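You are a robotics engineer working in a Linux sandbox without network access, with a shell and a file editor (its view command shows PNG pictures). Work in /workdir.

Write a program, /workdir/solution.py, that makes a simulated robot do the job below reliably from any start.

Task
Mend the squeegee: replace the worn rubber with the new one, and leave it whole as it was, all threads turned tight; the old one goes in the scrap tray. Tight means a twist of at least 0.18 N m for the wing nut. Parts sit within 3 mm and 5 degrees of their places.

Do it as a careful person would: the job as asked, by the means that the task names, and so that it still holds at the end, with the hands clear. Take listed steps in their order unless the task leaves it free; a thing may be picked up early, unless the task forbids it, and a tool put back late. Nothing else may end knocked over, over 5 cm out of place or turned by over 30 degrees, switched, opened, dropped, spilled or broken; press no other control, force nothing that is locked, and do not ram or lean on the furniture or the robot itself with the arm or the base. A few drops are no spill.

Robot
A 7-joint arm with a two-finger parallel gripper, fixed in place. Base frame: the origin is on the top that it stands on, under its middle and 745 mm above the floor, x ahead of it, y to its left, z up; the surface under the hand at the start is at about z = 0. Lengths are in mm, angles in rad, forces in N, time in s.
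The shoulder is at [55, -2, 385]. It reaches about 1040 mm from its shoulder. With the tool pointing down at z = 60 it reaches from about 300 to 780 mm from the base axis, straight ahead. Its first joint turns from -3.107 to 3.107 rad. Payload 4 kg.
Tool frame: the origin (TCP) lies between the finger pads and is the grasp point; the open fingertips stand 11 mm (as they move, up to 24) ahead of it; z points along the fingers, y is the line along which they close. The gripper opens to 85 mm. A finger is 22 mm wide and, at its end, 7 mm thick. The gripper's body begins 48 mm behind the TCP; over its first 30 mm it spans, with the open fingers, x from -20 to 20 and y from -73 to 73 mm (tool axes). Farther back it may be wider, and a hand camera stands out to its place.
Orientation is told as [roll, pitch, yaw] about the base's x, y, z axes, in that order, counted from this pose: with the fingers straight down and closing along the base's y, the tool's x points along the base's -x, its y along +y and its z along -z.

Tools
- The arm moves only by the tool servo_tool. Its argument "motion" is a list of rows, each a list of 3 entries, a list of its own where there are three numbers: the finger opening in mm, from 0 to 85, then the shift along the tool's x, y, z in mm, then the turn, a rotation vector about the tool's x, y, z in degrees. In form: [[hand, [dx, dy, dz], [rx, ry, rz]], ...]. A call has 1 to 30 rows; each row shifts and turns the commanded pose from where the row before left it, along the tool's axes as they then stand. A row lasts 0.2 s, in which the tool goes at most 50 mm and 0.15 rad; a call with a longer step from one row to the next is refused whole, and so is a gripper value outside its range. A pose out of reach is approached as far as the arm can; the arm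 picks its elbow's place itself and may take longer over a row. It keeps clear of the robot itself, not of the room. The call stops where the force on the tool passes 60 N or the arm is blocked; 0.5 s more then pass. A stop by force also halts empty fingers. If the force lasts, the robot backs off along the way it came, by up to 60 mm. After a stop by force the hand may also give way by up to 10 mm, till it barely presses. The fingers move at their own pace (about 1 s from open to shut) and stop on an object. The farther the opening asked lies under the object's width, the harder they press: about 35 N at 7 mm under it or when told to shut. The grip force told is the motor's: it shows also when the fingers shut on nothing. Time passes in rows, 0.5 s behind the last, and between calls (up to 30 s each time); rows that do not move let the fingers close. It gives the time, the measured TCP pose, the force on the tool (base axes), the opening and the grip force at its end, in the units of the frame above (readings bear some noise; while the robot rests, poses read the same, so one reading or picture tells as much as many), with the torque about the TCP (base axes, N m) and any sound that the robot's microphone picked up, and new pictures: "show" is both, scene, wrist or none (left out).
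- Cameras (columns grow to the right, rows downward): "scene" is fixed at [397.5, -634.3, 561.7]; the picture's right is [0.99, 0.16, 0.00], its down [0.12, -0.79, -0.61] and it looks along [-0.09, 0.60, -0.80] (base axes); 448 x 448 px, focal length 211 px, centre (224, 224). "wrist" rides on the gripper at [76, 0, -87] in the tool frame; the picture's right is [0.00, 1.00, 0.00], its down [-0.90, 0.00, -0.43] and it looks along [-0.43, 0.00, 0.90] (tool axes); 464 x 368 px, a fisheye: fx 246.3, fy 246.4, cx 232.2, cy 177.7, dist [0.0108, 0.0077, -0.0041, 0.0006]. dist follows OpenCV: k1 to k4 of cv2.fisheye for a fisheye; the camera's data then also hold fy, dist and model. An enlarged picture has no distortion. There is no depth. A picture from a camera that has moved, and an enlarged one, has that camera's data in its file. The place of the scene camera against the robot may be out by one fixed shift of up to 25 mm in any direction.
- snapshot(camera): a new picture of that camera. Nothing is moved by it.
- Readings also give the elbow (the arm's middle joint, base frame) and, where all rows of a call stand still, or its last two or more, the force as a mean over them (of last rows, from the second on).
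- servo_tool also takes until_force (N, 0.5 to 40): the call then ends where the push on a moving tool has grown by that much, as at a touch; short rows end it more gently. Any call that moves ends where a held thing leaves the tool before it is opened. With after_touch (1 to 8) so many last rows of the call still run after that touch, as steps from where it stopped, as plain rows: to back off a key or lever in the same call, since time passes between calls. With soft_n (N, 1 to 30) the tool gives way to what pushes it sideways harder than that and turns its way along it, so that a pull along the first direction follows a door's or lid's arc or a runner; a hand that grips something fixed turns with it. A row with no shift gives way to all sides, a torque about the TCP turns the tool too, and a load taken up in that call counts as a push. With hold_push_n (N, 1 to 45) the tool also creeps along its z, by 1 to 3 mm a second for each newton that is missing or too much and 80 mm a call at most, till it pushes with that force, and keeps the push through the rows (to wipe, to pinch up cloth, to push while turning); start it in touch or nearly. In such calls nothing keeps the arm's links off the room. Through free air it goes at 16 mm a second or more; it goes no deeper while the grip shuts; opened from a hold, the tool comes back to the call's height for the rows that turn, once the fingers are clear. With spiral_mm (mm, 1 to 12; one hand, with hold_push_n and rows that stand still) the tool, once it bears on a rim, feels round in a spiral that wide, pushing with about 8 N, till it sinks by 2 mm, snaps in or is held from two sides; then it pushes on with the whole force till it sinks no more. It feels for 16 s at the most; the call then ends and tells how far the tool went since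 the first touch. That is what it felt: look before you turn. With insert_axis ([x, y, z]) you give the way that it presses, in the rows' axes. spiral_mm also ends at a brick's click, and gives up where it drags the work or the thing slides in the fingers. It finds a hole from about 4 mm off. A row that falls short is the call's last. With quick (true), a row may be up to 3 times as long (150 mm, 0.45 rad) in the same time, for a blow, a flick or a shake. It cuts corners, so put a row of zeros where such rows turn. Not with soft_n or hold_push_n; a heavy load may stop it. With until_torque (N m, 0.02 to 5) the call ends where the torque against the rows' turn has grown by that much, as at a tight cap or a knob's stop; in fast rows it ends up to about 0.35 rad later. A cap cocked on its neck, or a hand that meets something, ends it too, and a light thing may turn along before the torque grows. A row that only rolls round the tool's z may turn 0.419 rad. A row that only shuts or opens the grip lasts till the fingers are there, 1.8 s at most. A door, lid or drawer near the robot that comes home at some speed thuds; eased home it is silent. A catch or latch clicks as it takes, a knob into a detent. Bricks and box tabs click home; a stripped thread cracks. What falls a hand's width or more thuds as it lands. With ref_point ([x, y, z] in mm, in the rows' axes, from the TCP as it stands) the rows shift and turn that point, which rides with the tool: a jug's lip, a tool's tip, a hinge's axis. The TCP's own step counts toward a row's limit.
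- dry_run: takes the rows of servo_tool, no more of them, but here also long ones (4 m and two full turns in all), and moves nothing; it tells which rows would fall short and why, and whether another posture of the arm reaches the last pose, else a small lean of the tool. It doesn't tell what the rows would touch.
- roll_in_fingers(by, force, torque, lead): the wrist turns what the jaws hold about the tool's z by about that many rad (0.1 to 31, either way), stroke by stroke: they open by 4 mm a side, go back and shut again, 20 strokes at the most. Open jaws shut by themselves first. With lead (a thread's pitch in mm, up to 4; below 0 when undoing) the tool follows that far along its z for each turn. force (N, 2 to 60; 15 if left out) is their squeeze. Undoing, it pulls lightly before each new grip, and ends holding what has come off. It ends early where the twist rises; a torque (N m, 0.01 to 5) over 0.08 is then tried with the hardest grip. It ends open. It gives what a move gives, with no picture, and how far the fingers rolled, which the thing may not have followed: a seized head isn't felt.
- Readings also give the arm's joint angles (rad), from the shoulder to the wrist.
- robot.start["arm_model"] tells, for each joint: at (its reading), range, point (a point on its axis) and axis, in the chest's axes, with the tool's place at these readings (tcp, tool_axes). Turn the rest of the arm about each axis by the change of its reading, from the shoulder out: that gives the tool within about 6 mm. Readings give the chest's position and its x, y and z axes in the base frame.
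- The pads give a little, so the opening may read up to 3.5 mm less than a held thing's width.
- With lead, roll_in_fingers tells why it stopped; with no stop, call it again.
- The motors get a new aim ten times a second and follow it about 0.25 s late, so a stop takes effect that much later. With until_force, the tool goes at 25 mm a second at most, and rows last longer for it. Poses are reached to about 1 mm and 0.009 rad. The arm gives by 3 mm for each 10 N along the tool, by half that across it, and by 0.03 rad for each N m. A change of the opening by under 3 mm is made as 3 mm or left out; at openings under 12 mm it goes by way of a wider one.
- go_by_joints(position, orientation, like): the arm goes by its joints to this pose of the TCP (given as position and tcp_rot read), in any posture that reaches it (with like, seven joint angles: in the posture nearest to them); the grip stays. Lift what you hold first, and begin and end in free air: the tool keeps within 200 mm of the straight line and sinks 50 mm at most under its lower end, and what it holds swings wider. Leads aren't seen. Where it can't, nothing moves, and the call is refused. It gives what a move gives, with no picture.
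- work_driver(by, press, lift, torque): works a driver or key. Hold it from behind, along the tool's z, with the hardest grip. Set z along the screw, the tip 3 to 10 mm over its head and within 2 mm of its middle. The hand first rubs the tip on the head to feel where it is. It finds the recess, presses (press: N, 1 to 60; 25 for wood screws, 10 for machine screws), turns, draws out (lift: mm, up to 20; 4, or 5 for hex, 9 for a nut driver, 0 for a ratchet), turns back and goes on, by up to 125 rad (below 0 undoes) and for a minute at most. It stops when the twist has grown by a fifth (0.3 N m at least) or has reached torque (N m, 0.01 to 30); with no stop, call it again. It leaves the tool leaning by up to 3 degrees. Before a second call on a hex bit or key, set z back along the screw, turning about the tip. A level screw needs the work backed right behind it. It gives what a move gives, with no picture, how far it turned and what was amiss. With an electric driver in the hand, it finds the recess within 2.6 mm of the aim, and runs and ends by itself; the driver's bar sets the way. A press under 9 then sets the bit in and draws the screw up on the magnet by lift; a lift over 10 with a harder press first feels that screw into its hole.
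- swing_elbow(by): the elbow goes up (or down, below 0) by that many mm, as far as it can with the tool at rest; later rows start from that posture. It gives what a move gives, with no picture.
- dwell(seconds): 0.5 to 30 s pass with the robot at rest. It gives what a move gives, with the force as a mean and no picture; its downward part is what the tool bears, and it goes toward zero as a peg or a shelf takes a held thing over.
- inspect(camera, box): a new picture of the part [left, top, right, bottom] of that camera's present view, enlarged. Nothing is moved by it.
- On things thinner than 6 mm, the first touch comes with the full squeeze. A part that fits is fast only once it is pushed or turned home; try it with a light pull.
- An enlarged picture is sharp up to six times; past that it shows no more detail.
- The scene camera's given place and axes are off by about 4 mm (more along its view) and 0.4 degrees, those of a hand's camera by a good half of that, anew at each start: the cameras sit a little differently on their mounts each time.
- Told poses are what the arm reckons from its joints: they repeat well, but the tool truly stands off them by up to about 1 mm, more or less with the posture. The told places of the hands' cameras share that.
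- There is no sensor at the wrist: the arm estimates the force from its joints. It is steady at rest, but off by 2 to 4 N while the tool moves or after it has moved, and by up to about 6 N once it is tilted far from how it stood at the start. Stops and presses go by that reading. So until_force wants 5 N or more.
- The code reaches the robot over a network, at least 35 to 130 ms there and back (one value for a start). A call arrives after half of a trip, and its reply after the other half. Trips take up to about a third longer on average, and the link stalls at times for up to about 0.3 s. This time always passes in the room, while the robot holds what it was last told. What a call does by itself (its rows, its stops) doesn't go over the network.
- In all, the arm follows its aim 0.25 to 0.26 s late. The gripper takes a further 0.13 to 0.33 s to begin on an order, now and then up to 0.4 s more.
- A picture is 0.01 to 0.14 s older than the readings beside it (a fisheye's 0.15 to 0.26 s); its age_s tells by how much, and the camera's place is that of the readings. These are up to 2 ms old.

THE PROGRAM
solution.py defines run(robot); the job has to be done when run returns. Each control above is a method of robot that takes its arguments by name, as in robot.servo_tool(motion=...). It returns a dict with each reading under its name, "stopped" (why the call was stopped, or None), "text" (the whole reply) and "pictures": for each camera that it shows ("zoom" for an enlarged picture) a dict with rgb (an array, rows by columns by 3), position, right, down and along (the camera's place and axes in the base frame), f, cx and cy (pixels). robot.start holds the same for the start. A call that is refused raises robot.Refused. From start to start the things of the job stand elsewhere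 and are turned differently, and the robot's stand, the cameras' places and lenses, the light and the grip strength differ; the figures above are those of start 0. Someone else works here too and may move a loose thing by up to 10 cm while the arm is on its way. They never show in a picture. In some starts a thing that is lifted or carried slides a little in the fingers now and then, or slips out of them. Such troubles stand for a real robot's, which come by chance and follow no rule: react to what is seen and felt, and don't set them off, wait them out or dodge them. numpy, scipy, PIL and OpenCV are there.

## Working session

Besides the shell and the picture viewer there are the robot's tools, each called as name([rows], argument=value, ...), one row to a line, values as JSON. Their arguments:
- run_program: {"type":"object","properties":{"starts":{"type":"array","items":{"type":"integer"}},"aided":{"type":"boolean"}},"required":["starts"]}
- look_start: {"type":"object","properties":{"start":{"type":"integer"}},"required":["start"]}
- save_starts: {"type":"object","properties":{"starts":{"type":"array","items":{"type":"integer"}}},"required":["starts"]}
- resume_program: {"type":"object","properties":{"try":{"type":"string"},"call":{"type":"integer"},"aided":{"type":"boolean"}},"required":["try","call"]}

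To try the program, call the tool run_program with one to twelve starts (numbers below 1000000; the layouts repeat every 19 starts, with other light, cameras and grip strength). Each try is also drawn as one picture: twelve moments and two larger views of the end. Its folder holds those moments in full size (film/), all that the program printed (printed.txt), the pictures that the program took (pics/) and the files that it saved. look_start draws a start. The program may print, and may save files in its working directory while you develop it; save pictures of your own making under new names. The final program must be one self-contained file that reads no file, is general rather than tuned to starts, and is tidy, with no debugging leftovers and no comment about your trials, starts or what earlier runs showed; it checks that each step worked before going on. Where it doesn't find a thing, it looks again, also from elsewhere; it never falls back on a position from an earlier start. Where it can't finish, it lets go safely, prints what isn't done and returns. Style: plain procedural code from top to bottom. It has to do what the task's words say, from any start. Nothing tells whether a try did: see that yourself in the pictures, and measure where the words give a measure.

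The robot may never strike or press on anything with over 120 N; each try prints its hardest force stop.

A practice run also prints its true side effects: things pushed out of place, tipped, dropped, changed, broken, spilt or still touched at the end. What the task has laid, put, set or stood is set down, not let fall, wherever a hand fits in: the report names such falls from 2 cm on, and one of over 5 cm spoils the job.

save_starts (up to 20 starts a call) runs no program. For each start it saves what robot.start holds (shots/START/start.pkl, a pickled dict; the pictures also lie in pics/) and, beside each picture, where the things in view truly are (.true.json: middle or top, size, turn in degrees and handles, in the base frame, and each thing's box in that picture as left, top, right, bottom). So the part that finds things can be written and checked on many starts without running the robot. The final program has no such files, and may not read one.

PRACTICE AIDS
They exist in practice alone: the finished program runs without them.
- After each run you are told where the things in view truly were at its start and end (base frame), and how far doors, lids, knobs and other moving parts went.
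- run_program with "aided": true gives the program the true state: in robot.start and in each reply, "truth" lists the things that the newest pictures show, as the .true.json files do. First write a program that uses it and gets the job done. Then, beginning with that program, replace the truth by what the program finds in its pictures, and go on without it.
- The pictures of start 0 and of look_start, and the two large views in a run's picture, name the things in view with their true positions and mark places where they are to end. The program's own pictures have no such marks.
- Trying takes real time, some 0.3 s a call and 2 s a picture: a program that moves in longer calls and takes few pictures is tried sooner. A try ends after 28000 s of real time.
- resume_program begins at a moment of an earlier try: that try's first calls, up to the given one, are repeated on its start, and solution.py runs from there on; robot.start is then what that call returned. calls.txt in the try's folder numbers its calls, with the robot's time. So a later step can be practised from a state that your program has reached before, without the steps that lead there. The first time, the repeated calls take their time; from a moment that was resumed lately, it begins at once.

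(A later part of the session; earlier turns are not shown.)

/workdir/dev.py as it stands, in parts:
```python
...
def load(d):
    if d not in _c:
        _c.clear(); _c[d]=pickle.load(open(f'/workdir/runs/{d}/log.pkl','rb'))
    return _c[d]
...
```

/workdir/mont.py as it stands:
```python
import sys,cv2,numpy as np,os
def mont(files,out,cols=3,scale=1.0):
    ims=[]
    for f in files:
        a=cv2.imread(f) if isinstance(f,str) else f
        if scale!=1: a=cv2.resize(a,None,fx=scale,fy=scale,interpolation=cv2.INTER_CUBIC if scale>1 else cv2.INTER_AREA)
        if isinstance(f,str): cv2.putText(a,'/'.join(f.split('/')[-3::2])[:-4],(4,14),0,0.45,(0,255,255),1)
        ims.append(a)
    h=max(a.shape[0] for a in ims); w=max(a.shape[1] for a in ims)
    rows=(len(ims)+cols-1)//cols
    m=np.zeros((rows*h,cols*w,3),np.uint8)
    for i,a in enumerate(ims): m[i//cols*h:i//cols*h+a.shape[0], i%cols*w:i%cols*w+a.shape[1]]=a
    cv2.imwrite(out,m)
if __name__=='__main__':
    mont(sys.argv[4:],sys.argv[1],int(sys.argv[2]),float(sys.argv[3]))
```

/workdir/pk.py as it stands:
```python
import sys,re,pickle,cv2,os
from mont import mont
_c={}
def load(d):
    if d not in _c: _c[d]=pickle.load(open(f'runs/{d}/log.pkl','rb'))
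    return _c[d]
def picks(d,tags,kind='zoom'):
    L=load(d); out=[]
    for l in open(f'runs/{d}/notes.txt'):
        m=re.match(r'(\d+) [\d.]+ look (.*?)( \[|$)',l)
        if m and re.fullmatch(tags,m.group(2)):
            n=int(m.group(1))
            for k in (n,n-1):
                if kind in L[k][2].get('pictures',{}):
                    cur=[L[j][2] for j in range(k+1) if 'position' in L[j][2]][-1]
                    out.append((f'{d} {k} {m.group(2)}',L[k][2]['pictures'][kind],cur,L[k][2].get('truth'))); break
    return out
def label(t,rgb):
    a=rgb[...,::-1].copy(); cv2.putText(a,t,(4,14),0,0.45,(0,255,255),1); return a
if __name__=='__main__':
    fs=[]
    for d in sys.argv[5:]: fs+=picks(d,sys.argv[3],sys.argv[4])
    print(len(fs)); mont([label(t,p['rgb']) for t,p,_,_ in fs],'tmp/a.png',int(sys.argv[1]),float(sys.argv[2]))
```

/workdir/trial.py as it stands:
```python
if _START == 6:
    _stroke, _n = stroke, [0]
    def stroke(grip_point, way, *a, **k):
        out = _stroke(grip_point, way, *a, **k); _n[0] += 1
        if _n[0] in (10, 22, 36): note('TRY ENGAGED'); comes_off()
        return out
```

```bash
cd /workdir && rm -f trial.py && cat nt.sh && sh nt.sh 011/8 325 360 | cut -c1-260; echo ...; sh nt.sh 011/8 540 800 | cut -c1-260
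```

```text
# nt.sh run/start from to : notes between two calls
f=runs/$(echo $1 | sed 's|/|_start|')/notes.txt
awk -v a=$2 -v b=$3 '$1>=a && $1<=b' $f | grep -v "${4:-POSTURE}" | sed 's/a wing nut/nut/g; s/the new rubber/new/; s/the worn rubber/old/; s/the clamp bar/bar/; s/  */ /g; s/ j \[.*//; s/; the commanded.*one//; s/stopped in //' | cut -c1-190
325 650 study the scrap tray = (0.61 <321.3 1.2 -0.0 y0.3 t0.0>) err [-1.4, -1.0, -0.5] yaw 0 tilt 0
325 650 > transfer old (<321.2 12.2 4.0 y0.3 t0.0> <321.4 -9.8 4.0 y-179.7 t0.0>) 0
331 657 study old = (0.68 <0.8 -0.0 24.0 y0.2 t0.0>) err [-0.0, 0.3, -0.5] yaw 0 tilt 0
336 665 take old = True ([-0.0, -10.64, 23.7] lean 0.0 roll -0.52 p [488.9, 245.9, 47.8] F [-1.4, 1.3, -0.1] Tz -0.19 w 48.0
340 671 check_hold old = True (0.84 [-0.18, -0.52, 1.28, 0.38, 0.06, -0.06] err [0.2, 0.8, 0.6] yaw -0 tilt 0)
343 673 STOP row 28: touch () p [168.9, 233.4, 27.7] F [-0.6, -0.6, -0.2] Tz 0.04 w 48.0
343 679 lower <321.5 2.1 27.2 y-179.8 t179.3> = 0.51 p [168.9, 233.4, 27.7] F [-0.6, -0.6, -0.2] Tz 0.04 w 48.0
343 679 set_down old = True
345 682 transfer = True
351 687 study the scrap tray = (0.59 <321.6 1.3 -0.0 y0.2 t0.0>) err [-1.7, -1.1, -0.5] yaw 0 tilt 0
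357 693 study old = (0.93 <321.0 12.5 4.0 y0.1 t0.0>) err [-0.1, 0.7, -0.5] yaw 0 tilt 0
360 699 bare_place -90 = <-153.0 -132.0 0.0 y-0.0 t0.0>
...
541 1065 stroke [489.78, 234.52, 82.79] = None p [489.6, 234.8, 83.0] F [-1.4, -0.3, -1.0] Tz 0.02 w 3.6
544 1076 stroke [489.78, 234.52, 82.3] = None p [489.8, 234.5, 81.6] F [-1.3, -0.4, -1.3] Tz 0.11 w 3.6
547 1086 stroke [489.78, 234.52, 81.8] = None p [490.1, 235.5, 82.4] F [-2.6, 2.8, 0.1] Tz 0.08 w 3.6
550 1092 STOP row 20: the torque grew by the amount asked () p [490.2, 233.5, 80.9] F [1.3, -0.4, -1.7] Tz -0.02 w 3.6
550 1098 stroke [489.78, 234.52, 81.36] = row 20: the torque grew by the amount asked p [490.2, 233.5, 80.9] F [1.3, -0.4, -1.7] Tz -0.02 w 3.6
551 1098 screw_down [489.78, 234.52, 81.36] = True p [490.3, 233.4, 80.9] F [0.0, -0.7, -0.3] Tz 0.24 w 3.6
559 1106 study nut = (0.82 <-0.1 0.8 45.0 y-38.5 t0.0>) err [-0.4, 0.6, 0.2] yaw -0 tilt 0
559 1106 fit_nut = None
559 1106 > fit_nut nut 75.0
559 1106 > park_nut nut
565 1116 study nut = (0.8 <155.6 -105.3 -0.0 y-60.3 t0.0>) err [-0.3, 0.5, 0.2] yaw -0 tilt 0
565 1116 park_nut = None
570 1122 take nut = True ([0.25, 0.19, 36.6] lean 0.01 roll 1.19 p [333.4, 340.6, 36.5] F [0.2, 0.5, -0.2] Tz -0.12 w 3.6
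571 1122 STOP row 6: the held thing left the tool () p [333.1, 340.6, 75.3] F [-0.6, 1.2, -1.2] Tz -0.03 w 0.0
573 1126 LOST nut <156.1 -105.3 -0.0 y119.5 t0.0>
573 1126 set_on_stud nut = None
573 1126 > park_nut nut
591 1145 study nut = (0.24 <158.5 -75.7 3.0 y0.2 t2.6>) err [10.7, -12.7, 6.2] yaw 27 tilt 98
591 1145 SEARCH nut <156.1 -105.3 -0.0 y119.5 t0.0>
594 1152 candidate <164.8 -97.0 7.4 y153.6 t95.2>
600 1160 study nut = (0.82 <164.4 -97.1 8.2 y153.2 t97.6>) err [0.5, 0.3, 1.0] yaw 0 tilt 98
603 1166 bare_place 156.25 = <156.0 -156.0 0.0 y-0.0 t0.0>
609 1174 study nut = (0.82 <164.8 -97.2 7.4 y153.1 t98.0>) err [0.1, 0.4, 0.1] yaw 0 tilt 98
614 1184 take nut = True ([0.04, 21.75, 9.08] lean 1.7 roll -2.77 p [323.3, 320.0, 27.2] F [-0.5, -1.7, 6.0] Tz -0.22 w 34.4
615 1185 pick_up_nut nut = True
615 1185 > stand_nut nut <156.0 -156.0 0.0 y-0.0 t0.0>
620 1195 STOP row 11: touch () p [324.9, 377.1, 31.3] F [-3.4, 0.6, 1.7] Tz -0.57 w 34.4
620 1198 lower <164.6 -141.3 24.0 y-120.0 t118.1> = 7.31 p [324.9, 377.1, 31.3] F [-3.4, 0.6, 1.7] Tz -0.57 w 34.4
622 1200 stand_nut = None
628 1209 study nut = (0.81 <156.9 -151.9 -0.0 y-26.8 t0.0>) err [-0.7, 0.1, 0.2] yaw 0 tilt 0
628 1209 park_nut = None
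633 1216 take nut = True ([0.1, -0.86, 36.0] lean 0.0 roll -1.42 p [332.5, 387.8, 36.0] F [-0.6, -1.0, 1.0] Tz -0.01 w 3.6
635 1219 STOP (REACH: row 19 (row 19: joint 7 at its end ; short by 10.0 mm and 0.14 rad)) p [408.8, 246.9, 96.5] F [-0.6, 0.1, -1.4] Tz -0.12 w 3.6
636 1223 STOP (REACH: row 1 (row 1: joint 7 at its end ; short by 8.0 mm and 0.105 rad)) p [408.9, 246.9, 96.7] F [-0.5, 0.1, -1.5] Tz -0.12 w 3.6
636 1224 travel <65.1 15.0 96.3 y-56.5 t180.0> = False p [408.9, 246.9, 96.7] F [-0.5, 0.1, -1.5] Tz -0.12 w 3.6
637 1224 > stand_nut nut <156.9 -151.9 -0.0 y-26.8 t0.0>
638 1224 STOP (REACH: row 1 (row 1: joint 7 at its end ; short by 6.0 mm and 0.017 rad)) p [401.8, 258.4, 97.2] F [-1.3, 0.8, -0.1] Tz -0.04 w 3.6
639 1225 STOP (REACH: row 1 (row 1: joint 7 at its end ; short by 20.0 mm and 0.052 rad)) p [397.0, 267.0, 94.2] F [-1.7, 0.7, -1.7] Tz 0.04 w 3.6
639 1226 travel <156.9 -151.9 70.0 y-60.0 t180.0> = False p [397.0, 267.0, 94.2] F [-1.7, 0.7, -1.7] Tz 0.04 w 3.6
640 1226 STOP row 9: touch () p [396.9, 267.4, 68.7] F [-1.0, 0.2, -0.5] Tz 0.01 w 3.6
642 1231 stand_nut = None
642 1231 set_on_stud nut = None
642 1231 > park_nut nut
643 1231 STOP (REACH: row 1 (row 1: joint 7 at its end ; short by 22.0 mm and 0.0 rad)) p [398.6, 267.6, 113.6] F [-0.7, -0.6, -1.0] Tz -0.09 w 85.2
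644 1232 STOP (REACH: row 1 (row 1: joint 7 at its end ; short by 22.0 mm and 0.0 rad)) p [399.9, 267.2, 113.6] F [0.0, -0.3, -0.7] Tz -0.12 w 85.2
644 1233 travel <45.4 -40.9 108.7 y-79.2 t180.0> = False p [399.9, 267.2, 113.6] F [0.0, -0.3, -0.7] Tz -0.12 w 85.2
649 1236 study nut = (0.77 <92.9 -33.1 34.3 y-79.1 t2.2>) err [-0.6, 0.8, 1.5] yaw -0 tilt 0
652 1240 bare_place 156.25 = <156.0 -105.0 0.0 y-0.0 t0.0>
653 1240 STOP (REACH: row 4 (row 4: joint 6, 7 at its end ; short by 28.0 mm and 0.052 rad)) p [418.4, 290.1, 219.0] F [-2.7, 0.6, -0.1] Tz -0.03 w 85.2
654 1242 STOP (REACH: row 1 (row 1: joint 6, 7 at its end ; short by 21.0 mm and 0.017 rad)) p [418.8, 288.5, 213.1] F [-1.8, -1.1, -0.1] Tz -0.05 w 85.2
654 1243 travel <46.0 -42.2 110.3 y-79.1 t180.0> = False p [418.8, 288.5, 213.1] F [-1.8, -1.1, -0.1] Tz -0.05 w 85.2
659 1246 study nut = (0.79 <92.9 -33.4 34.3 y101.0 t2.0>) err [-0.5, 1.0, 1.6] yaw 0 tilt 0
664 1253 take nut = True ([-0.62, -0.15, 36.0] lean 0.0 roll 1.07 p [395.9, 270.4, 70.3] F [-0.5, -0.9, 0.3] Tz -0.01 w 3.6
665 1255 pick_up_nut nut = True
665 1255 > stand_nut nut <156.0 -105.0 0.0 y-0.0 t0.0>
666 1255 STOP (REACH: row 1 (row 1: joint 7 at its end ; short by 7.0 mm and 0.035 rad)) p [387.4, 278.7, 90.6] F [-1.1, -0.4, -0.5] Tz -0.04 w 3.6
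667 1255 STOP (REACH: row 1 (row 1: joint 7 at its end ; short by 25.0 mm and 0.087 rad)) p [385.4, 281.0, 89.5] F [-1.9, 0.3, -0.7] Tz -0.16 w 3.6
667 1256 travel <156.5 -105.3 70.0 y-60.0 t179.8> = False p [385.4, 281.0, 89.5] F [-1.9, 0.3, -0.7] Tz -0.16 w 3.6
668 1256 STOP row 8: touch () p [385.5, 281.1, 67.4] F [-2.0, 0.6, 1.0] Tz -0.24 w 3.6
670 1260 stand_nut = None
671 1260 STOP (REACH: row 1 (row 1: joint 7 at its end ; short by 23.0 mm and 0.017 rad)) p [386.4, 282.0, 112.2] F [-1.5, 0.6, -0.9] Tz 0.04 w 83.2
672 1262 STOP (REACH: row 1 (row 1: joint 7 at its end ; short by 22.0 mm and 0.017 rad)) p [388.0, 280.7, 111.9] F [-1.3, 0.9, -1.4] Tz -0.07 w 85.2
672 1262 travel <56.7 -55.4 107.4 y-76.5 t180.0> = False p [388.0, 280.7, 111.9] F [-1.3, 0.9, -1.4] Tz -0.07 w 85.2
678 1266 STOP (REACH: row 1 (row 1: joint 7 at its end ; short by 23.0 mm and 0.052 rad)) p [387.3, 278.9, 105.9] F [-0.4, 1.0, -0.5] Tz -0.02 w 85.2
679 1269 STOP (REACH: row 1 (row 1: joint 7 at its end ; short by 12.0 mm and 0.017 rad)) p [398.8, 280.8, 104.3] F [-2.0, 1.3, 0.7] Tz -0.03 w 85.2
679 1270 travel <57.5 -60.3 98.2 y-84.2 t180.0> = False p [398.8, 280.8, 104.3] F [-2.0, 1.3, 0.7] Tz -0.03 w 85.2
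690 1279 study nut = (0.54 <103.8 -49.9 11.6 y-87.6 t1.5>) err [-0.7, 4.1, 7.8] yaw 1 tilt 50
693 1283 bare_place 156.25 = <156.0 -105.0 0.0 y-0.0 t0.0>
699 1290 study nut = (0.53 <103.8 -49.9 11.5 y-87.9 t2.2>) err [-0.6, 3.9, 7.7] yaw 0 tilt 50
704 1296 take nut = True ([-0.19, 0.02, 36.32] lean 0.0 roll 0.9 p [385.0, 283.7, 47.9] F [-1.8, 0.4, 0.1] Tz -0.11 w 3.6
705 1298 pick_up_nut nut = True
705 1298 > stand_nut nut <156.0 -105.0 0.0 y-0.0 t0.0>
709 1302 STOP row 6: touch () p [334.0, 339.7, 44.5] F [-1.3, 1.0, -0.3] Tz 0.02 w 3.6
709 1304 lower <156.0 -104.8 36.3 y-90.0 t179.9> = 8.16 p [334.0, 339.7, 44.5] F [-1.3, 1.0, -0.3] Tz 0.02 w 3.6
711 1306 stand_nut = None
723 1316 study nut = (0.72 <156.8 -95.8 -0.0 y-89.8 t0.0>) err [0.5, -0.0, 0.2] yaw -1 tilt 0
723 1316 park_nut = None
728 1323 take nut = True ([0.41, 0.18, 36.6] lean 0.01 roll 0.7 p [332.2, 331.5, 36.7] F [-0.4, 0.2, 0.1] Tz -0.14 w 3.6
730 1325 STOP (REACH: row 4 (row 4: joint 7 at its end ; short by 17.0 mm and 0.07 rad)) p [374.3, 280.8, 95.2] F [-0.6, 0.8, -0.9] Tz -0.03 w 3.6
731 1327 STOP (REACH: row 1 (row 1: joint 7 at its end ; short by 26.0 mm and 0.105 rad)) p [374.4, 280.8, 95.5] F [-0.6, 0.8, -0.8] Tz -0.02 w 3.6
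731 1328 travel <65.1 15.0 96.3 y-56.5 t180.0> = False p [374.4, 280.8, 95.5] F [-0.6, 0.8, -0.8] Tz -0.02 w 3.6
732 1328 > stand_nut nut <156.8 -95.8 -0.0 y-89.8 t0.0>
733 1328 STOP (REACH: row 1 (row 1: joint 7 at its end ; short by 14.0 mm and 0.052 rad)) p [372.6, 282.1, 95.9] F [-0.9, 1.5, 0.3] Tz -0.07 w 3.6
734 1329 STOP (REACH: row 1 (row 1: joint 7 at its end ; short by 20.0 mm and 0.07 rad)) p [371.0, 284.0, 94.5] F [-1.2, 1.4, 1.0] Tz -0.01 w 3.6
734 1330 travel <156.8 -95.8 70.7 y-60.0 t180.0> = False p [371.0, 284.0, 94.5] F [-1.2, 1.4, 1.0] Tz -0.01 w 3.6
735 1330 STOP row 16: touch () p [370.4, 283.4, 36.3] F [-0.8, -0.8, 0.3] Tz -0.08 w 3.6
737 1336 stand_nut = None
737 1336 set_on_stud nut = None
737 1336 > park_nut nut
738 1336 STOP (REACH: row 1 (row 1: joint 7 at its end ; short by 23.0 mm and 0.0 rad)) p [372.0, 282.8, 80.7] F [-0.6, -0.3, -0.8] Tz -0.06 w 85.2
739 1338 STOP (REACH: row 1 (row 1: joint 7 at its end ; short by 22.0 mm and 0.0 rad)) p [373.9, 283.6, 80.9] F [-0.5, -1.0, -0.6] Tz -0.05 w 85.2
739 1338 travel <73.0 -61.6 75.6 y-73.9 t180.0> = False p [373.9, 283.6, 80.9] F [-0.5, -1.0, -0.6] Tz -0.05 w 85.2
744 1342 study nut = (0.78 <118.7 -47.7 -0.0 y-74.1 t0.0>) err [-0.3, 1.0, 0.2] yaw -0 tilt 0
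747 1346 bare_place 156.25 = <156.0 -105.0 0.0 y-0.0 t0.0>
748 1346 STOP (REACH: row 3 (row 3: joint 6, 7 at its end ; short by 20.0 mm and 0.07 rad)) p [398.3, 304.7, 220.8] F [-1.8, 0.3, 0.3] Tz -0.03 w 85.2
749 1348 STOP (REACH: row 1 (row 1: joint 6, 7 at its end ; short by 20.0 mm and 0.017 rad)) p [399.5, 302.3, 211.6] F [-0.8, 0.3, -1.3] Tz -0.03 w 85.2
749 1349 travel <72.7 -60.8 76.0 y-74.1 t180.0> = False p [399.5, 302.3, 211.6] F [-0.8, 0.3, -1.3] Tz -0.03 w 85.2
754 1354 study nut = (0.76 <118.7 -47.7 -0.0 y-74.2 t0.0>) err [-0.3, 1.0, 0.2] yaw -0 tilt 0
759 1360 take nut = True ([-0.54, -0.15, 35.9] lean 0.01 roll 1.1 p [371.1, 282.4, 35.9] F [-1.1, 0.4, -0.5] Tz -0.03 w 3.6
760 1362 pick_up_nut nut = True
760 1362 > stand_nut nut <156.0 -105.0 0.0 y-0.0 t0.0>
761 1362 STOP (REACH: row 2 (row 2: joint 7 at its end ; short by 13.0 mm and 0.052 rad)) p [367.9, 285.9, 70.4] F [0.5, 0.3, -0.7] Tz 0.08 w 3.6
762 1363 STOP (REACH: row 1 (row 1: joint 7 at its end ; short by 18.0 mm and 0.07 rad)) p [367.3, 287.7, 69.8] F [0.6, 0.3, -0.7] Tz 0.08 w 3.6
762 1364 travel <155.4 -104.4 70.0 y-60.0 t179.7> = False p [367.3, 287.7, 69.8] F [0.6, 0.3, -0.7] Tz 0.08 w 3.6
763 1364 STOP row 10: touch () p [366.5, 287.9, 36.1] F [-1.6, 0.5, -0.1] Tz 0.0 w 3.6
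765 1369 stand_nut = None
766 1369 STOP (REACH: row 1 (row 1: joint 7 at its end ; short by 23.0 mm and 0.0 rad)) p [367.9, 288.1, 80.5] F [-0.6, 0.0, -0.5] Tz -0.2 w 85.2
767 1370 STOP (REACH: row 1 (row 1: joint 7 at its end ; short by 22.0 mm and 0.0 rad)) p [369.1, 288.6, 80.6] F [-0.7, 0.0, -0.7] Tz -0.19 w 85.2
767 1371 travel <77.5 -67.0 76.2 y-73.2 t180.0> = False p [369.1, 288.6, 80.6] F [-0.7, 0.0, -0.7] Tz -0.19 w 85.2
772 1374 study nut = (0.74 <122.8 -53.2 -0.0 y106.6 t0.0>) err [-0.5, 0.5, 0.2] yaw -0 tilt 0
775 1378 bare_place 156.25 = <156.0 -105.0 0.0 y-0.0 t0.0>
776 1378 STOP (REACH: row 3 (row 3: joint 6, 7 at its end ; short by 19.0 mm and 0.07 rad)) p [395.5, 308.8, 219.3] F [-1.3, 0.7, 0.4] Tz -0.02 w 85.2
777 1380 STOP (REACH: row 1 (row 1: joint 6, 7 at its end ; short by 20.0 mm and 0.017 rad)) p [396.0, 307.2, 210.8] F [-1.1, -0.6, -0.2] Tz 0.03 w 85.2
777 1381 travel <77.0 -66.8 76.0 y-73.4 t180.0> = False p [396.0, 307.2, 210.8] F [-1.1, -0.6, -0.2] Tz 0.03 w 85.2
782 1385 study nut = (0.75 <122.9 -53.2 -0.0 y-73.2 t0.0>) err [-0.6, 0.5, 0.2] yaw -0 tilt 0
787 1393 take nut = True ([0.23, -0.24, 37.0] lean 0.0 roll 1.11 p [366.9, 288.7, 36.7] F [-0.9, -0.8, -1.1] Tz 0.04 w 3.6
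788 1394 pick_up_nut nut = True
788 1394 > stand_nut nut <156.0 -105.0 0.0 y-0.0 t0.0>
789 1394 STOP (REACH: row 2 (row 2: joint 7 at its end ; short by 23.0 mm and 0.087 rad)) p [368.4, 287.1, 71.3] F [0.1, 0.2, -1.5] Tz 0.08 w 3.6
790 1395 STOP (REACH: row 1 (row 1: joint 7 at its end ; short by 19.0 mm and 0.07 rad)) p [366.6, 288.6, 71.1] F [0.2, 0.2, -1.3] Tz -0.08 w 3.6
790 1396 travel <155.9 -105.2 71.0 y-60.0 t179.8> = False p [366.6, 288.6, 71.1] F [0.2, 0.2, -1.3] Tz -0.08 w 3.6
793 1401 stand_nut = None
794 1401 STOP (REACH: row 1 (row 1: joint 7 at its end ; short by 23.0 mm and 0.0 rad)) p [367.8, 289.1, 79.2] F [-1.7, 0.7, -0.9] Tz -0.19 w 85.2
795 1402 STOP (REACH: row 1 (row 1: joint 7 at its end ; short by 22.0 mm and 0.0 rad)) p [369.2, 288.4, 79.1] F [-1.0, -0.7, -0.2] Tz -0.2 w 85.2
795 1403 travel <76.5 -67.2 75.3 y-73.2 t180.0> = False p [369.2, 288.4, 79.1] F [-1.0, -0.7, -0.2] Tz -0.2 w 85.2
800 1406 study nut = (0.74 <122.3 -53.4 -0.0 y-73.2 t0.0>) err [0.1, 0.6, 0.2] yaw -0 tilt 0
```

```bash
cd /workdir && cat dev.py | head -60; python3 - <<'E'
import pickle, numpy as np
for d,rs in (('011_start8',[(330,365),(600,640)]),('011_start2',[(395,440)])):
    L=pickle.load(open(f'runs/{d}/log.pkl','rb'))
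    print(d)
    for a,b in rs:
        last=None
        for i in range(a,b):
            n,kw,r=L[i]
            if n=='servo_tool':
                j=np.round(r['joint angles'],2).tolist()
                print(i,len(kw['motion']),r['position'],np.round(r['tcp_rot'],2).tolist(),j)
E
```

```text
import sys,os,pickle,time
exec(open('/workdir/p1.py').read()+open('/workdir/p2.py').read()+open('/workdir/p3.py').read())
from pk import picks,label
from mont import mont
np.set_printoptions(precision=2,suppress=True,linewidth=200)
_c={}
def load(d):
    if d not in _c:
        _c.clear(); _c[d]=pickle.load(open(f'/workdir/runs/{d}/log.pkl','rb'))
    return _c[d]
def dec(p): return dict(p,rgb=cv2.imdecode(p['rgb'],1)) if p['rgb'].ndim<3 else p
def setup(run):
    s=load(run)[0][2] if isinstance(run,str) else run
    class R: start=s
    begin(R); set_up_cameras({k:dec(p) for k,p in s['pictures'].items()})
def view_at(run,k):
    L=load(run); arm['reply']=[L[j][2] for j in range(k+1) if 'position' in L[j][2]][-1]
    p=dec(list(L[k][2]['pictures'].values())[-1]); v=make_view(p,L[k][1].get('camera','wrist'))
    v.update(tag=f'{run} {k}',raw=p['rgb'],tool=here(),truth=L[k][2].get('truth'),reply=arm['reply']); return v
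def views(run,tags):
    out=[]
    for t,p,cur,tr in picks(run,tags):
        arm['reply']=cur; v=make_view(p,'wrist'); v.update(tag=t,raw=p['rgb'],tool=here(),truth=tr,reply=cur); out.append(v)
    return out
def fits(run): return pickle.load(open(f'/workdir/runs/{run}/fits.pkl','rb'))
PARTS={p['name']:p for p in (BAR,NEW_RUBBER,OLD_RUBBER,NUT,TRAY)}
def trueF(run):
    b=[x for x in load(run)[0][2]['truth'] if x['name']=='clamp bar'][0]
    return flat([*b['centre'][:2],0],math.radians(b['yaw']))
def overlay(v,items,scale=2,crop=None,text=''):
    a=cv2.resize(v['raw'][...,::-1],None,fx=scale,fy=scale,interpolation=cv2.INTER_CUBIC).copy()
    for part,T in items:
        e,_=visible(part,T,v); p=e[:,:3]
        if not len(p): continue
        o,w=edge_offsets(v,e,0.35)
        for q,ww in zip((project(v,p)+0.5)*scale-0.5,w):
            cv2.circle(a,tuple(np.round(q*16).astype(int)),20,(0,int(255*ww),int(255*(1-ww))),-1,cv2.LINE_AA,4)
    if crop: a=a[crop[1]*scale:crop[3]*scale,crop[0]*scale:crop[2]*scale].copy()
    cv2.putText(a,v['tag'].replace('_start','/')+' '+text,(4,14),0,0.45,(0,255,255),1)
    return a
def six(T): return np.r_[T[:3,3],np.degrees(rotvec(T[:3,:3]))]
def calibrated(run):
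    setup(run); eyes['wrist']['error'],F=pickle.load(open('/workdir/tmp/mounts.pkl','rb'))[run]; return F
def tru(v,name,near=None):
    c=[x for x in v['truth'] if x['name']==name]
    if not c: return None
    return min(c,key=lambda x:np.linalg.norm(np.array(x['centre'])-near)) if near is not None else c[0]
R6=['006_start%d'%i for i in (0,1,3,8,9,11,13,14)]; R7=['007_start%d'%i for i in (0,1,6,9,13,14)]
011_start8
333 3 [489.4, 245.9, 82.3] [-0.0, -0.0, -3.13] [0.55, 0.87, 0.06, 1.69, -0.09, 0.58, -0.43]
334 1 [489.0, 247.2, 62.8] [0.0, 0.0, 3.14] [0.56, 0.91, 0.07, 1.69, -0.09, 0.55, -0.44]
335 8 [489.0, 245.9, 47.7] [-0.0, -0.0, 3.14] [0.55, 0.94, 0.05, 1.69, -0.1, 0.51, -0.43]
336 1 [488.9, 245.9, 47.8] [-0.0, -0.0, 3.14] [0.55, 0.94, 0.05, 1.69, -0.1, 0.51, -0.43]
337 5 [489.0, 245.5, 82.6] [-0.0, -0.0, -3.14] [0.56, 0.87, 0.06, 1.69, -0.09, 0.58, -0.44]
338 16 [168.9, 231.9, 80.6] [-0.0, 0.0, -3.14] [1.1, 0.71, -0.04, 2.49, -0.35, -0.07, -0.77]
341 2 [167.9, 233.8, 60.4] [-0.01, -0.0, 3.14] [1.06, 0.8, -0.09, 2.49, -0.34, -0.16, -0.78]
342 1 [167.8, 232.4, 56.3] [-0.01, -0.0, -3.13] [1.05, 0.81, -0.09, 2.49, -0.34, -0.18, -0.78]
343 28 [168.9, 233.4, 27.7] [-0.01, -0.0, 3.14] [1.03, 0.92, -0.12, 2.48, -0.33, -0.27, -0.78]
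344 1 [168.9, 233.3, 27.6] [-0.01, -0.0, 3.14] [1.03, 0.92, -0.12, 2.48, -0.33, -0.27, -0.78]
345 3 [168.7, 233.4, 73.5] [-0.01, -0.0, 3.14] [1.07, 0.74, -0.07, 2.49, -0.35, -0.1, -0.77]
346 7 [168.5, 319.4, 198.3] [0.0, -0.0, -3.14] [1.46, 0.41, 0.29, 2.16, -0.21, 0.6, -1.01]
349 3 [168.1, 233.3, 200.3] [-0.0, 0.0, -3.14] [1.34, 0.27, 0.24, 2.4, -0.14, 0.47, -0.96]
352 5 [171.5, 287.4, 116.3] [0.05, -0.02, 3.14] [1.3, 0.61, 0.14, 2.26, -0.25, 0.33, -0.95]
355 3 [171.6, 228.1, 119.5] [0.04, -0.03, -3.13] [1.17, 0.56, 0.08, 2.44, -0.24, 0.19, -0.85]
358 17 [581.6, 403.6, 220.6] [-0.0, 0.0, -1.57] [0.61, 1.01, -0.12, 0.82, 0.1, 1.32, 0.86]
361 15 [490.1, 235.2, 114.7] [0.0, 0.0, 3.14] [0.63, 0.81, 0.2, 1.7, -0.24, 0.66, -0.3]
364 24 [489.7, 235.1, 114.7] [0.0, 0.0, 0.0] [0.12, 0.91, -0.61, 1.69, 0.7, 0.77, 2.07]
601 20 [333.0, 340.5, 220.4] [-0.0, -0.0, -1.57] [0.78, 0.54, -0.17, 1.81, 0.12, 0.81, 0.57]
604 20 [346.7, 375.9, 84.2] [-0.0, 0.0, 2.67] [1.09, 0.85, 0.27, 1.78, -0.39, 0.56, -1.04]
607 2 [324.4, 332.0, 85.1] [-0.0, -0.0, 2.67] [1.05, 0.79, 0.23, 1.95, -0.4, 0.45, -0.99]
611 15 [328.8, 316.6, 59.6] [0.21, -0.02, 1.1] [1.02, 0.91, 0.45, 1.93, -0.98, 0.68, -1.88]
612 1 [325.0, 317.5, 41.2] [0.21, -0.01, 1.1] [1.0, 0.95, 0.41, 1.93, -1.01, 0.64, -1.85]
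613 9 [322.8, 319.7, 27.2] [0.21, -0.01, 1.1] [1.0, 0.98, 0.39, 1.92, -1.04, 0.61, -1.84]
614 1 [323.3, 320.0, 27.2] [0.21, -0.01, 1.1] [1.0, 0.98, 0.39, 1.92, -1.04, 0.62, -1.84]
615 4 [322.9, 320.2, 53.2] [0.21, -0.01, 1.1] [1.03, 0.92, 0.44, 1.93, -0.98, 0.66, -1.89]
616 30 [330.7, 380.3, 58.2] [-0.44, 0.91, -2.61] [0.55, 1.4, -0.28, 2.46, 0.21, -1.57, 0.19]
617 3 [325.0, 376.1, 57.5] [-0.01, 1.08, -2.1] [0.65, 1.51, -0.16, 2.46, 0.27, -1.83, 0.4]
618 2 [324.3, 376.4, 39.7] [0.0, 1.09, -2.1] [0.66, 1.56, -0.15, 2.42, 0.27, -1.84, 0.4]
619 1 [324.2, 376.7, 36.0] [0.02, 1.08, -2.08] [0.66, 1.57, -0.16, 2.42, 0.26, -1.84, 0.41]
620 16 [324.9, 377.1, 31.3] [0.0, 1.07, -2.1] [0.66, 1.57, -0.16, 2.41, 0.26, -1.82, 0.4]
621 1 [324.3, 376.1, 31.3] [-0.0, 1.07, -2.1] [0.65, 1.57, -0.15, 2.41, 0.28, -1.82, 0.4]
622 2 [316.3, 360.8, 65.2] [-0.0, 1.08, -2.09] [0.64, 1.53, -0.14, 2.52, 0.3, -1.9, 0.43]
623 21 [356.5, 432.8, 76.6] [-0.0, -0.0, 2.62] [0.35, 1.58, -1.55, 1.55, -1.56, -1.54, 0.71]
626 2 [333.6, 390.2, 76.2] [-0.0, 0.0, 2.61] [0.28, 1.58, -1.54, 1.73, -1.56, -1.54, 0.6]
630 2 [332.2, 387.6, 72.0] [0.0, 0.0, 2.67] [0.28, 1.58, -1.53, 1.74, -1.56, -1.53, 0.65]
631 1 [332.2, 386.1, 51.7] [-0.0, -0.0, 2.68] [0.27, 1.62, -1.51, 1.74, -1.52, -1.52, 0.66]
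632 8 [332.6, 387.9, 36.0] [-0.0, -0.0, 2.68] [0.27, 1.64, -1.48, 1.74, -1.49, -1.49, 0.66]
633 1 [332.5, 387.8, 36.0] [-0.0, -0.0, 2.68] [0.27, 1.64, -1.48, 1.74, -1.49, -1.49, 0.66]
634 8 [332.4, 387.7, 95.1] [-0.0, -0.0, 2.68] [0.27, 1.54, -1.56, 1.74, -1.6, -1.55, 0.66]
635 21 [408.8, 246.9, 96.5] [0.0, -0.01, -1.43] [-0.1, 1.61, -1.64, 1.9, -1.56, -1.65, 3.06]
636 4 [408.9, 246.9, 96.7] [0.0, -0.01, -1.43] [-0.1, 1.61, -1.64, 1.9, -1.56, -1.65, 3.06]
637 1 [408.8, 246.9, 96.6] [0.0, -0.01, -1.43] [-0.1, 1.61, -1.64, 1.9, -1.56, -1.65, 3.06]
638 10 [401.8, 258.4, 97.2] [0.0, -0.01, -1.4] [-0.06, 1.68, -1.72, 1.9, -1.51, -1.75, 3.06]
639 5 [397.0, 267.0, 94.2] [0.0, -0.01, -1.38] [-0.04, 1.67, -1.7, 1.9, -1.51, -1.73, 3.06]
011_start2
395 1 [192.6, 255.8, 34.3] [0.35, -0.0, -1.57] [1.31, 0.97, -0.19, 2.46, 2.1, 0.59, -2.02]
396 8 [192.8, 255.8, 92.4] [0.35, -0.0, -1.57] [1.4, 0.74, -0.09, 2.48, 1.83, 0.42, -1.73]
397 16 [316.3, 201.5, 84.4] [-0.0, 0.0, -3.14] [1.09, 0.78, 0.6, 2.28, 1.94, -0.44, -2.62]
400 1 [315.8, 202.9, 86.9] [-0.01, 0.0, -3.14] [1.09, 0.77, 0.6, 2.29, 1.94, -0.44, -2.61]
401 1 [315.9, 203.3, 83.6] [-0.01, 0.0, 3.14] [1.08, 0.78, 0.59, 2.28, 1.92, -0.44, -2.6]
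402 29 [316.1, 203.4, 79.9] [-0.01, 0.0, 3.14] [1.07, 0.79, 0.57, 2.29, 1.89, -0.42, -2.57]
403 1 [315.7, 203.1, 86.9] [-0.01, 0.0, 3.14] [1.09, 0.77, 0.59, 2.29, 1.93, -0.44, -2.61]
404 1 [315.8, 203.2, 86.7] [-0.01, 0.0, 3.14] [1.09, 0.77, 0.59, 2.29, 1.93, -0.44, -2.61]
405 3 [315.8, 203.8, 131.9] [-0.02, 0.0, 3.14] [1.21, 0.67, 0.76, 2.28, 2.15, -0.56, -2.81]
406 4 [361.8, 154.0, 147.7] [0.0, -0.0, 3.14] [1.1, 0.69, 0.89, 2.22, 2.23, -0.67, -2.69]
409 2 [361.9, 214.4, 148.0] [0.0, 0.0, 3.14] [1.24, 0.74, 0.91, 2.12, 2.24, -0.74, -2.87]
412 15 [361.9, 214.2, 229.6] [0.0, 0.0, -1.56] [1.27, 0.51, 0.91, 2.04, 2.6, -0.85, -1.61]
415 15 [369.2, 80.8, 122.1] [-0.0, -0.0, -3.09] [0.94, 0.81, 1.0, 2.3, 1.97, -0.73, -2.15]
418 2 [367.0, 140.9, 122.4] [0.0, -0.0, -3.1] [1.11, 0.83, 1.0, 2.24, 2.0, -0.75, -2.39]
421 3 [368.1, 78.8, 115.3] [0.0, 0.0, -3.11] [0.92, 0.82, 0.97, 2.31, 1.93, -0.69, -2.13]
424 2 [366.4, 138.9, 115.5] [0.0, -0.0, -3.1] [1.1, 0.84, 0.98, 2.25, 1.97, -0.74, -2.36]
428 3 [335.5, 147.9, 58.1] [0.0, -0.0, -3.1] [1.07, 0.96, 0.83, 2.33, 1.64, -0.65, -2.13]
429 1 [335.6, 148.3, 39.7] [0.0, -0.0, -3.11] [1.05, 1.01, 0.79, 2.32, 1.55, -0.65, -2.07]
430 9 [335.2, 149.3, 23.2] [0.0, 0.01, -3.1] [1.06, 1.07, 0.78, 2.32, 1.45, -0.66, -1.99]
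431 1 [334.8, 148.8, 23.5] [0.0, 0.01, -3.1] [1.05, 1.07, 0.78, 2.32, 1.44, -0.66, -1.98]
432 8 [335.0, 149.0, 81.9] [-0.0, 0.01, -3.1] [1.1, 0.89, 0.86, 2.34, 1.74, -0.64, -2.21]
433 24 [392.6, 202.5, 81.7] [0.0, 0.01, 0.01] [0.8, 0.78, 0.37, 2.06, 2.46, -0.42, 0.12]
436 1 [390.8, 204.3, 82.3] [-0.04, 0.01, 0.01] [0.87, 0.8, 0.42, 2.04, 2.49, -0.46, 0.06]
437 1 [390.5, 204.2, 79.5] [-0.04, 0.01, 0.0] [0.87, 0.81, 0.42, 2.04, 2.48, -0.45, 0.05]
438 29 [391.6, 204.3, 47.7] [-0.03, 0.01, 0.01] [0.8, 0.87, 0.34, 2.04, 2.42, -0.36, 0.12]
439 1 [391.6, 204.3, 47.7] [-0.03, 0.01, 0.01] [0.8, 0.87, 0.33, 2.04, 2.42, -0.36, 0.12]
```

```bash
cd /workdir && cat t15.py; python3 t15.py 011 | cut -c1-230 | head -70
```

```text
import pickle,glob,sys,numpy as np
for f in sorted(glob.glob('runs/%s_start*/log.pkl'%sys.argv[1])):
    L=pickle.load(open(f,'rb'))
    for k,(n,kw,r) in enumerate(L):
        if n=='servo_tool' and r['stopped'] and 'torque grew' in r['stopped']:
            s='%s %d z%.0f pre %.2f | stop %.2f |'%(f[14:16],k,r['position'][2],L[k-1][2]['wrist_torque'][2],r['wrist_torque'][2]); j=k+1
            while len(L[j][1].get('motion',[]))==1 and L[j][1]['motion'][0][0]==0:
                s+=' %.2f'%L[j][2]['wrist_torque'][2]+('(w%.1f)'%L[j][2]['grip_width'] if L[j][2]['grip_width']>4 else ''); j+=1
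            if L[j][1]['motion'][0][0]>0: s+=' | open %.2f  grip %.0f'%(L[j][2]['wrist_torque'][2],r['grasp_force'])
            print(s)
0/ 480 z80 pre 0.24 | stop -0.31 | 0.11 0.40 0.49 0.48 0.49 | open -0.02  grip 31
0/ 488 z82 pre 0.34 | stop 0.32 | 0.70 | open 0.17  grip 32
0/ 550 z81 pre 0.04 | stop -0.14 | 0.44 | open 0.03  grip 30
0/ 612 z81 pre 0.08 | stop -0.11 | 0.39 0.41 | open 0.00  grip 31
1/ 523 z81 pre 0.05 | stop -0.40 | 0.21 0.19 0.25 0.40 | open 0.05  grip 28
1/ 585 z83 pre -0.13 | stop 0.03 | 0.20 | open 0.08  grip 28
1/ 647 z82 pre -0.12 | stop -0.09 | 0.29 | open -0.04  grip 28
10 473 z82 pre 0.09 | stop -0.24 | 0.24(w4.1) 0.38(w4.1) 0.40(w4.1) 0.53(w4.1) | open -0.06  grip 33
10 538 z81 pre 0.04 | stop 0.05 | 0.27 0.42(w4.1) | open 0.04  grip 33
10 574 z86 pre -0.14 | stop 0.05 | 0.12 0.08 -0.08 -0.01 0.00
10 601 z82 pre -0.06 | stop 0.22 | 0.11 0.02 0.09 0.06 0.06 | open 0.01  grip 32
10 612 z81 pre 0.03 | stop -0.01 | 0.43(w4.1) | open -0.04  grip 34
11 463 z84 pre -0.17 | stop -0.14 | -0.14 -0.13 -0.07 -0.11 -0.07
11 475 z84 pre -0.36 | stop -0.10 | -0.08 -0.19 -0.09 -0.07 -0.04
11 487 z82 pre -0.22 | stop 0.01 | 0.11 | open 0.09  grip 34
11 519 z86 pre -0.16 | stop 0.09 | 0.05 -0.05 0.00 0.10 0.10 | open -0.01  grip 34
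11 545 z82 pre -0.20 | stop 0.13 | 0.09 0.03 -0.04 -0.02 0.03
11 560 z81 pre -0.28 | stop 0.04 | 0.00 -0.02 0.00 -0.04 -0.03
11 566 z81 pre -0.03 | stop -0.37 | 0.30 | open -0.09  grip 34
11 628 z81 pre -0.05 | stop -0.40 | 0.10 0.12 0.14 0.13 0.21 | open 0.02  grip 33
11 636 z82 pre 0.58 | stop 0.77 | 0.79(w6.1) 0.72(w6.8) 0.69(w7.2) 0.74(w7.6) 0.83(w8.3)
11 642 z82 pre 0.83 | stop 0.81 | | open 0.00  grip 37
11 762 z86 pre -0.30 | stop -0.34 | -0.29 -0.33 -0.23 -0.14 -0.09
11 774 z84 pre -0.18 | stop 0.00 | -0.02 -0.01 -0.03 0.04 0.01
11 795 z82 pre -0.09 | stop -0.26 | 0.17 0.25 | open -0.11  grip 34
17 474 z82 pre 0.02 | stop 0.05 | 0.34(w4.1) 0.44(w4.1) | open 0.08  grip 23
17 537 z81 pre 0.02 | stop -0.18 | 0.37(w4.1) | open 0.05  grip 23
17 678 z81 pre 0.05 | stop -0.14 | 0.32(w4.1) 0.46(w4.1) | open 0.12  grip 23
18 542 z81 pre -0.15 | stop -0.27 | -0.01 0.17 0.21 | open 0.00  grip 27
18 606 z82 pre -0.12 | stop -0.18 | 0.11 0.19 0.17 0.22 | open -0.08  grip 26
18 671 z82 pre 0.04 | stop -0.20 | 0.21 0.24 0.33 0.30 0.46 | open -0.06  grip 26
2/ 534 z81 pre -0.06 | stop -0.21 | 0.19 0.06 0.24 0.22 0.26 | open -0.04  grip 31
2/ 542 z81 pre 0.26 | stop 0.01 | 0.52 0.55(w4.4) 0.73(w5.2) | open 0.02  grip 31
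2/ 591 z85 pre -0.29 | stop -0.11 | -0.06 0.02 -0.07 -0.21 -0.05
2/ 615 z81 pre 0.21 | stop -0.42 | 0.04 0.45 0.47 0.41 0.73(w4.7) | open 0.06  grip 31
2/ 684 z82 pre -0.12 | stop -0.20 | 0.33 | open 0.04  grip 31
3/ 476 z81 pre 0.10 | stop -0.12 | 0.27 0.24 0.36 0.27 0.36 | open 0.02  grip 29
3/ 484 z81 pre 0.34 | stop 0.18 | 0.53 0.52 0.49 0.54(w4.4) 0.53(w4.4)
3/ 490 z81 pre 0.53 | stop 0.77 | | open 0.04  grip 32
3/ 625 z81 pre 0.07 | stop -0.09 | 0.41 | open 0.08  grip 29
3/ 690 z81 pre 0.21 | stop 0.33 | 0.70(w4.4) | open -0.01  grip 29
3/ 761 z82 pre -0.04 | stop -0.05 | 0.35 | open 0.11  grip 29
4/ 473 z82 pre -0.10 | stop -0.04 | 0.18 0.01 0.12 0.07 0.13 | open 0.17  grip 37
4/ 481 z82 pre 0.00 | stop -0.26 | 0.33 | open 0.12  grip 37
4/ 525 z85 pre -0.15 | stop -0.15 | 0.14 0.07 -0.01 -0.03 0.15
4/ 549 z81 pre -0.02 | stop -0.03 | 0.31 | open 0.11  grip 37
4/ 581 z87 pre -0.21 | stop 0.14 | 0.14 | open 0.12  grip 37
4/ 684 z82 pre -0.21 | stop -0.18 | 0.02 0.13 | open 0.12  grip 37
5/ 475 z81 pre -0.05 | stop -0.28 | 0.01 0.24 0.38 | open -0.05  grip 35
5/ 542 z81 pre 0.26 | stop -0.02 | 0.28 0.66 | open 0.01  grip 35
5/ 605 z81 pre -0.08 | stop -0.23 | 0.19 0.28 | open -0.05  grip 35
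6/ 487 z81 pre -0.11 | stop -0.14 | 0.12 0.22 | open 0.04  grip 23
6/ 550 z82 pre 0.00 | stop 0.03 | 0.38 | open -0.06  grip 23
6/ 612 z81 pre -0.04 | stop -0.11 | 0.30 | open -0.01  grip 23
8/ 450 z87 pre -0.16 | stop -0.03 | -0.02 0.09 0.08 0.08 0.02
8/ 486 z81 pre -0.04 | stop -0.10 | 0.28 0.21 0.32 | open -0.04  grip 36
8/ 550 z81 pre -0.09 | stop -0.02 | 0.24 | open -0.03  grip 35
```

```bash
cd /workdir && cat t16.py; python3 t16.py 011 | cut -c1-200
```

```text
import re,glob,sys,numpy as np
for f in sorted(glob.glob('runs/%s_start*/notes.txt'%sys.argv[1])):
    T=open(f).read().split('\n'); out=[]
    for i,l in enumerate(T):
        m=re.search(r'set_on_stud a wing nut = \[(.*?)\]',l)
        if m:
            g=np.array(eval(m[1])); ss=[x for x in T[i-6:i] if 'sight_stud' in x][-1]; lw=[x for x in T[i-3:i] if ' lower ' in x][-1]
            ps=[eval(re.search(r' p (\[.*?\])',x)[1]) for x in T[i+1:i+14] if ' stroke ' in x]
            q=re.search(r'= \((\S+) <.*?> (\S+) <(\S+) (\S+)',ss)
            out.append('q%s/%s S(%s,%s) inhand%s h%s d%s'%(q[1],q[2],q[3],q[4],re.search(r'in hand (\[.*?\])',ss)[1],re.search(r'> = (\S+)',lw)[1],np.round(np.mean(ps[2:] or ps,0)[:2]-g[:2],1)))
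    print(f[14:16],'\n   '.join(out))
    print('    studs:',[re.search(r'> = (\S+)',l)[1] for i,l in enumerate(T) if ' lower ' in l and 'check_hold' in T[i-1]+T[i-2] and abs(float(re.search(r'<\S+ (\S+)',l)[1]))<15 and abs(float(re.search(r'<(\S+)',l)[1]))<100])
0/ q0.66/0.85 S(-75.1,0.3) inhand[0.5, 0.51] h-0.5 d[-2.3 -1.3]
   q0.72/0.8 S(-0.6,-0.2) inhand[-0.85, 0.85] h-0.5 d[-0.6 -0.3]
   q0.71/0.74 S(73.2,-1.2) inhand[-0.52, 0.63] h-0.5 d[-0.1 -0.3]
    studs: ['0.64', '0.85']
1/ q0.76/0.72 S(-76.0,0.0) inhand[-0.24, 0.14] h-0.5 d[-0.7  1.2]
   q0.72/0.7 S(-1.3,0.2) inhand[1.22, 0.17] h-0.5 d[ 0.2 -0.2]
   q0.72/0.74 S(73.6,0.1) inhand[-0.54, 0.34] h-0.5 d[-0.3  1.1]
    studs: ['-0.65', '0.56', '0.28', '0.19']
10 q0.74/0.66 S(-75.3,-0.3) inhand[-0.34, -0.52] h-0.5 d[-0.5  0.8]
   q0.75/0.81 S(0.2,0.0) inhand[0.35, -0.44] h-1.0 d[-0.2 -0.2]
   q0.74/0.77 S(74.8,-0.8) inhand[0.12, -0.32] h-0.8 d[-0.  0.]
    studs: ['0.8', '0.78']
11 q0.68/0.73 S(-75.2,0.2) inhand[-0.04, 0.66] h-0.4 d[ 0.1 -0.7]
   q0.81/0.72 S(-0.8,0.6) inhand[0.28, 0.91] h-0.4 d[ 1.5 -0.7]
   q0.75/0.79 S(73.6,0.2) inhand[0.47, 1.14] h-0.4 d[ 2.3 -1.1]
   q0.74/0.78 S(74.1,0.0) inhand[0.31, 0.81] h-0.6 d[ 1.2 -0.6]
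    studs: ['0.74', '0.39']
17 q0.69/0.79 S(-75.3,-0.0) inhand[-0.09, -0.65] h-0.5 d[-1.  -0.5]
   q0.7/0.76 S(-0.4,0.3) inhand[0.69, -0.75] h-0.9 d[-1.3 -1.6]
   q0.68/0.77 S(74.7,0.9) inhand[-0.71, -0.7] h-0.4 d[-0.9 -1.1]
    studs: ['0.25', '0.58']
18 q0.74/0.85 S(-74.9,0.1) inhand[-0.54, 0.54] h-0.6 d[-0.4  0.4]
   q0.77/0.85 S(0.1,0.3) inhand[0.69, 0.74] h-0.3 d[-0.4 -0.4]
   q0.76/0.83 S(74.8,0.7) inhand[0.45, 0.68] h-0.7 d[-0.2 -0.1]
    studs: ['27.16', '27.97', '0.53', '0.68']
2/ q0.72/0.8 S(-75.6,0.6) inhand[1.15, 0.89] h-0.5 d[-0.1  0.1]
   q0.73/0.79 S(-1.3,0.5) inhand[0.62, 0.99] h-0.6 d[-0.2 -0.2]
   q0.61/0.73 S(73.7,0.1) inhand[0.22, 1.36] h-0.3 d[-0.1  0.1]
    studs: ['28.29', '0.22', '0.35']
3/ q0.69/0.81 S(-74.9,-0.8) inhand[0.63, 0.52] h-0.9 d[-0.6 -0.1]
   q0.75/0.81 S(-74.5,0.4) inhand[0.09, 0.52] h-0.8 d[-1.2 -1. ]
   q0.78/0.75 S(-0.1,0.1) inhand[-0.63, 0.21] h-0.6 d[-0.7  0. ]
   q0.8/0.72 S(74.3,-1.4) inhand[-0.54, 0.5] h-0.6 d[-0.1  1.1]
    studs: ['0.07', '0.47']
4/ q0.67/0.8 S(-75.6,-0.2) inhand[0.57, 0.69] h-0.6 d[-0.1 -0.4]
   q0.67/0.83 S(-1.5,0.2) inhand[0.76, 0.76] h-0.5 d[ 0.7 -1.5]
   q0.68/0.83 S(73.2,-0.9) inhand[0.1, 0.89] h-0.69 d[1.2 0.2]
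   q0.66/0.84 S(74.5,0.2) inhand[0.27, 0.93] h-0.7 d[-0.2 -1.2]
    studs: ['-0.43', '2.78']
5/ q0.77/0.75 S(-74.4,0.4) inhand[0.05, -0.43] h-0.4 d[0.1 0.2]
   q0.77/0.79 S(0.5,0.7) inhand[0.07, -0.41] h-0.5 d[ 0.  -0.4]
   q0.81/0.79 S(75.8,-0.4) inhand[-0.37, -0.46] h-0.4 d[-0.2  0.2]
    studs: ['0.48', '0.6']
6/ q0.66/0.83 S(-74.7,0.3) inhand[0.02, 0.3] h-0.5 d[ 0.8 -1.2]
   q0.73/0.85 S(-0.1,-0.5) inhand[-0.15, 0.02] h-0.4 d[ 0.8 -1.2]
   q0.72/0.86 S(74.8,-0.9) inhand[0.03, -0.06] h-0.4 d[ 0.8 -0.9]
    studs: ['0.08', '0.79']
8/ q0.65/0.81 S(-74.6,-0.0) inhand[-0.58, 0.23] h-0.6 d[ 0.9 -0.4]
   q0.61/0.75 S(0.3,-0.1) inhand[-1.13, 0.04] h2.2 d[0.1 0.1]
    studs: ['-0.22', '1.01']
```

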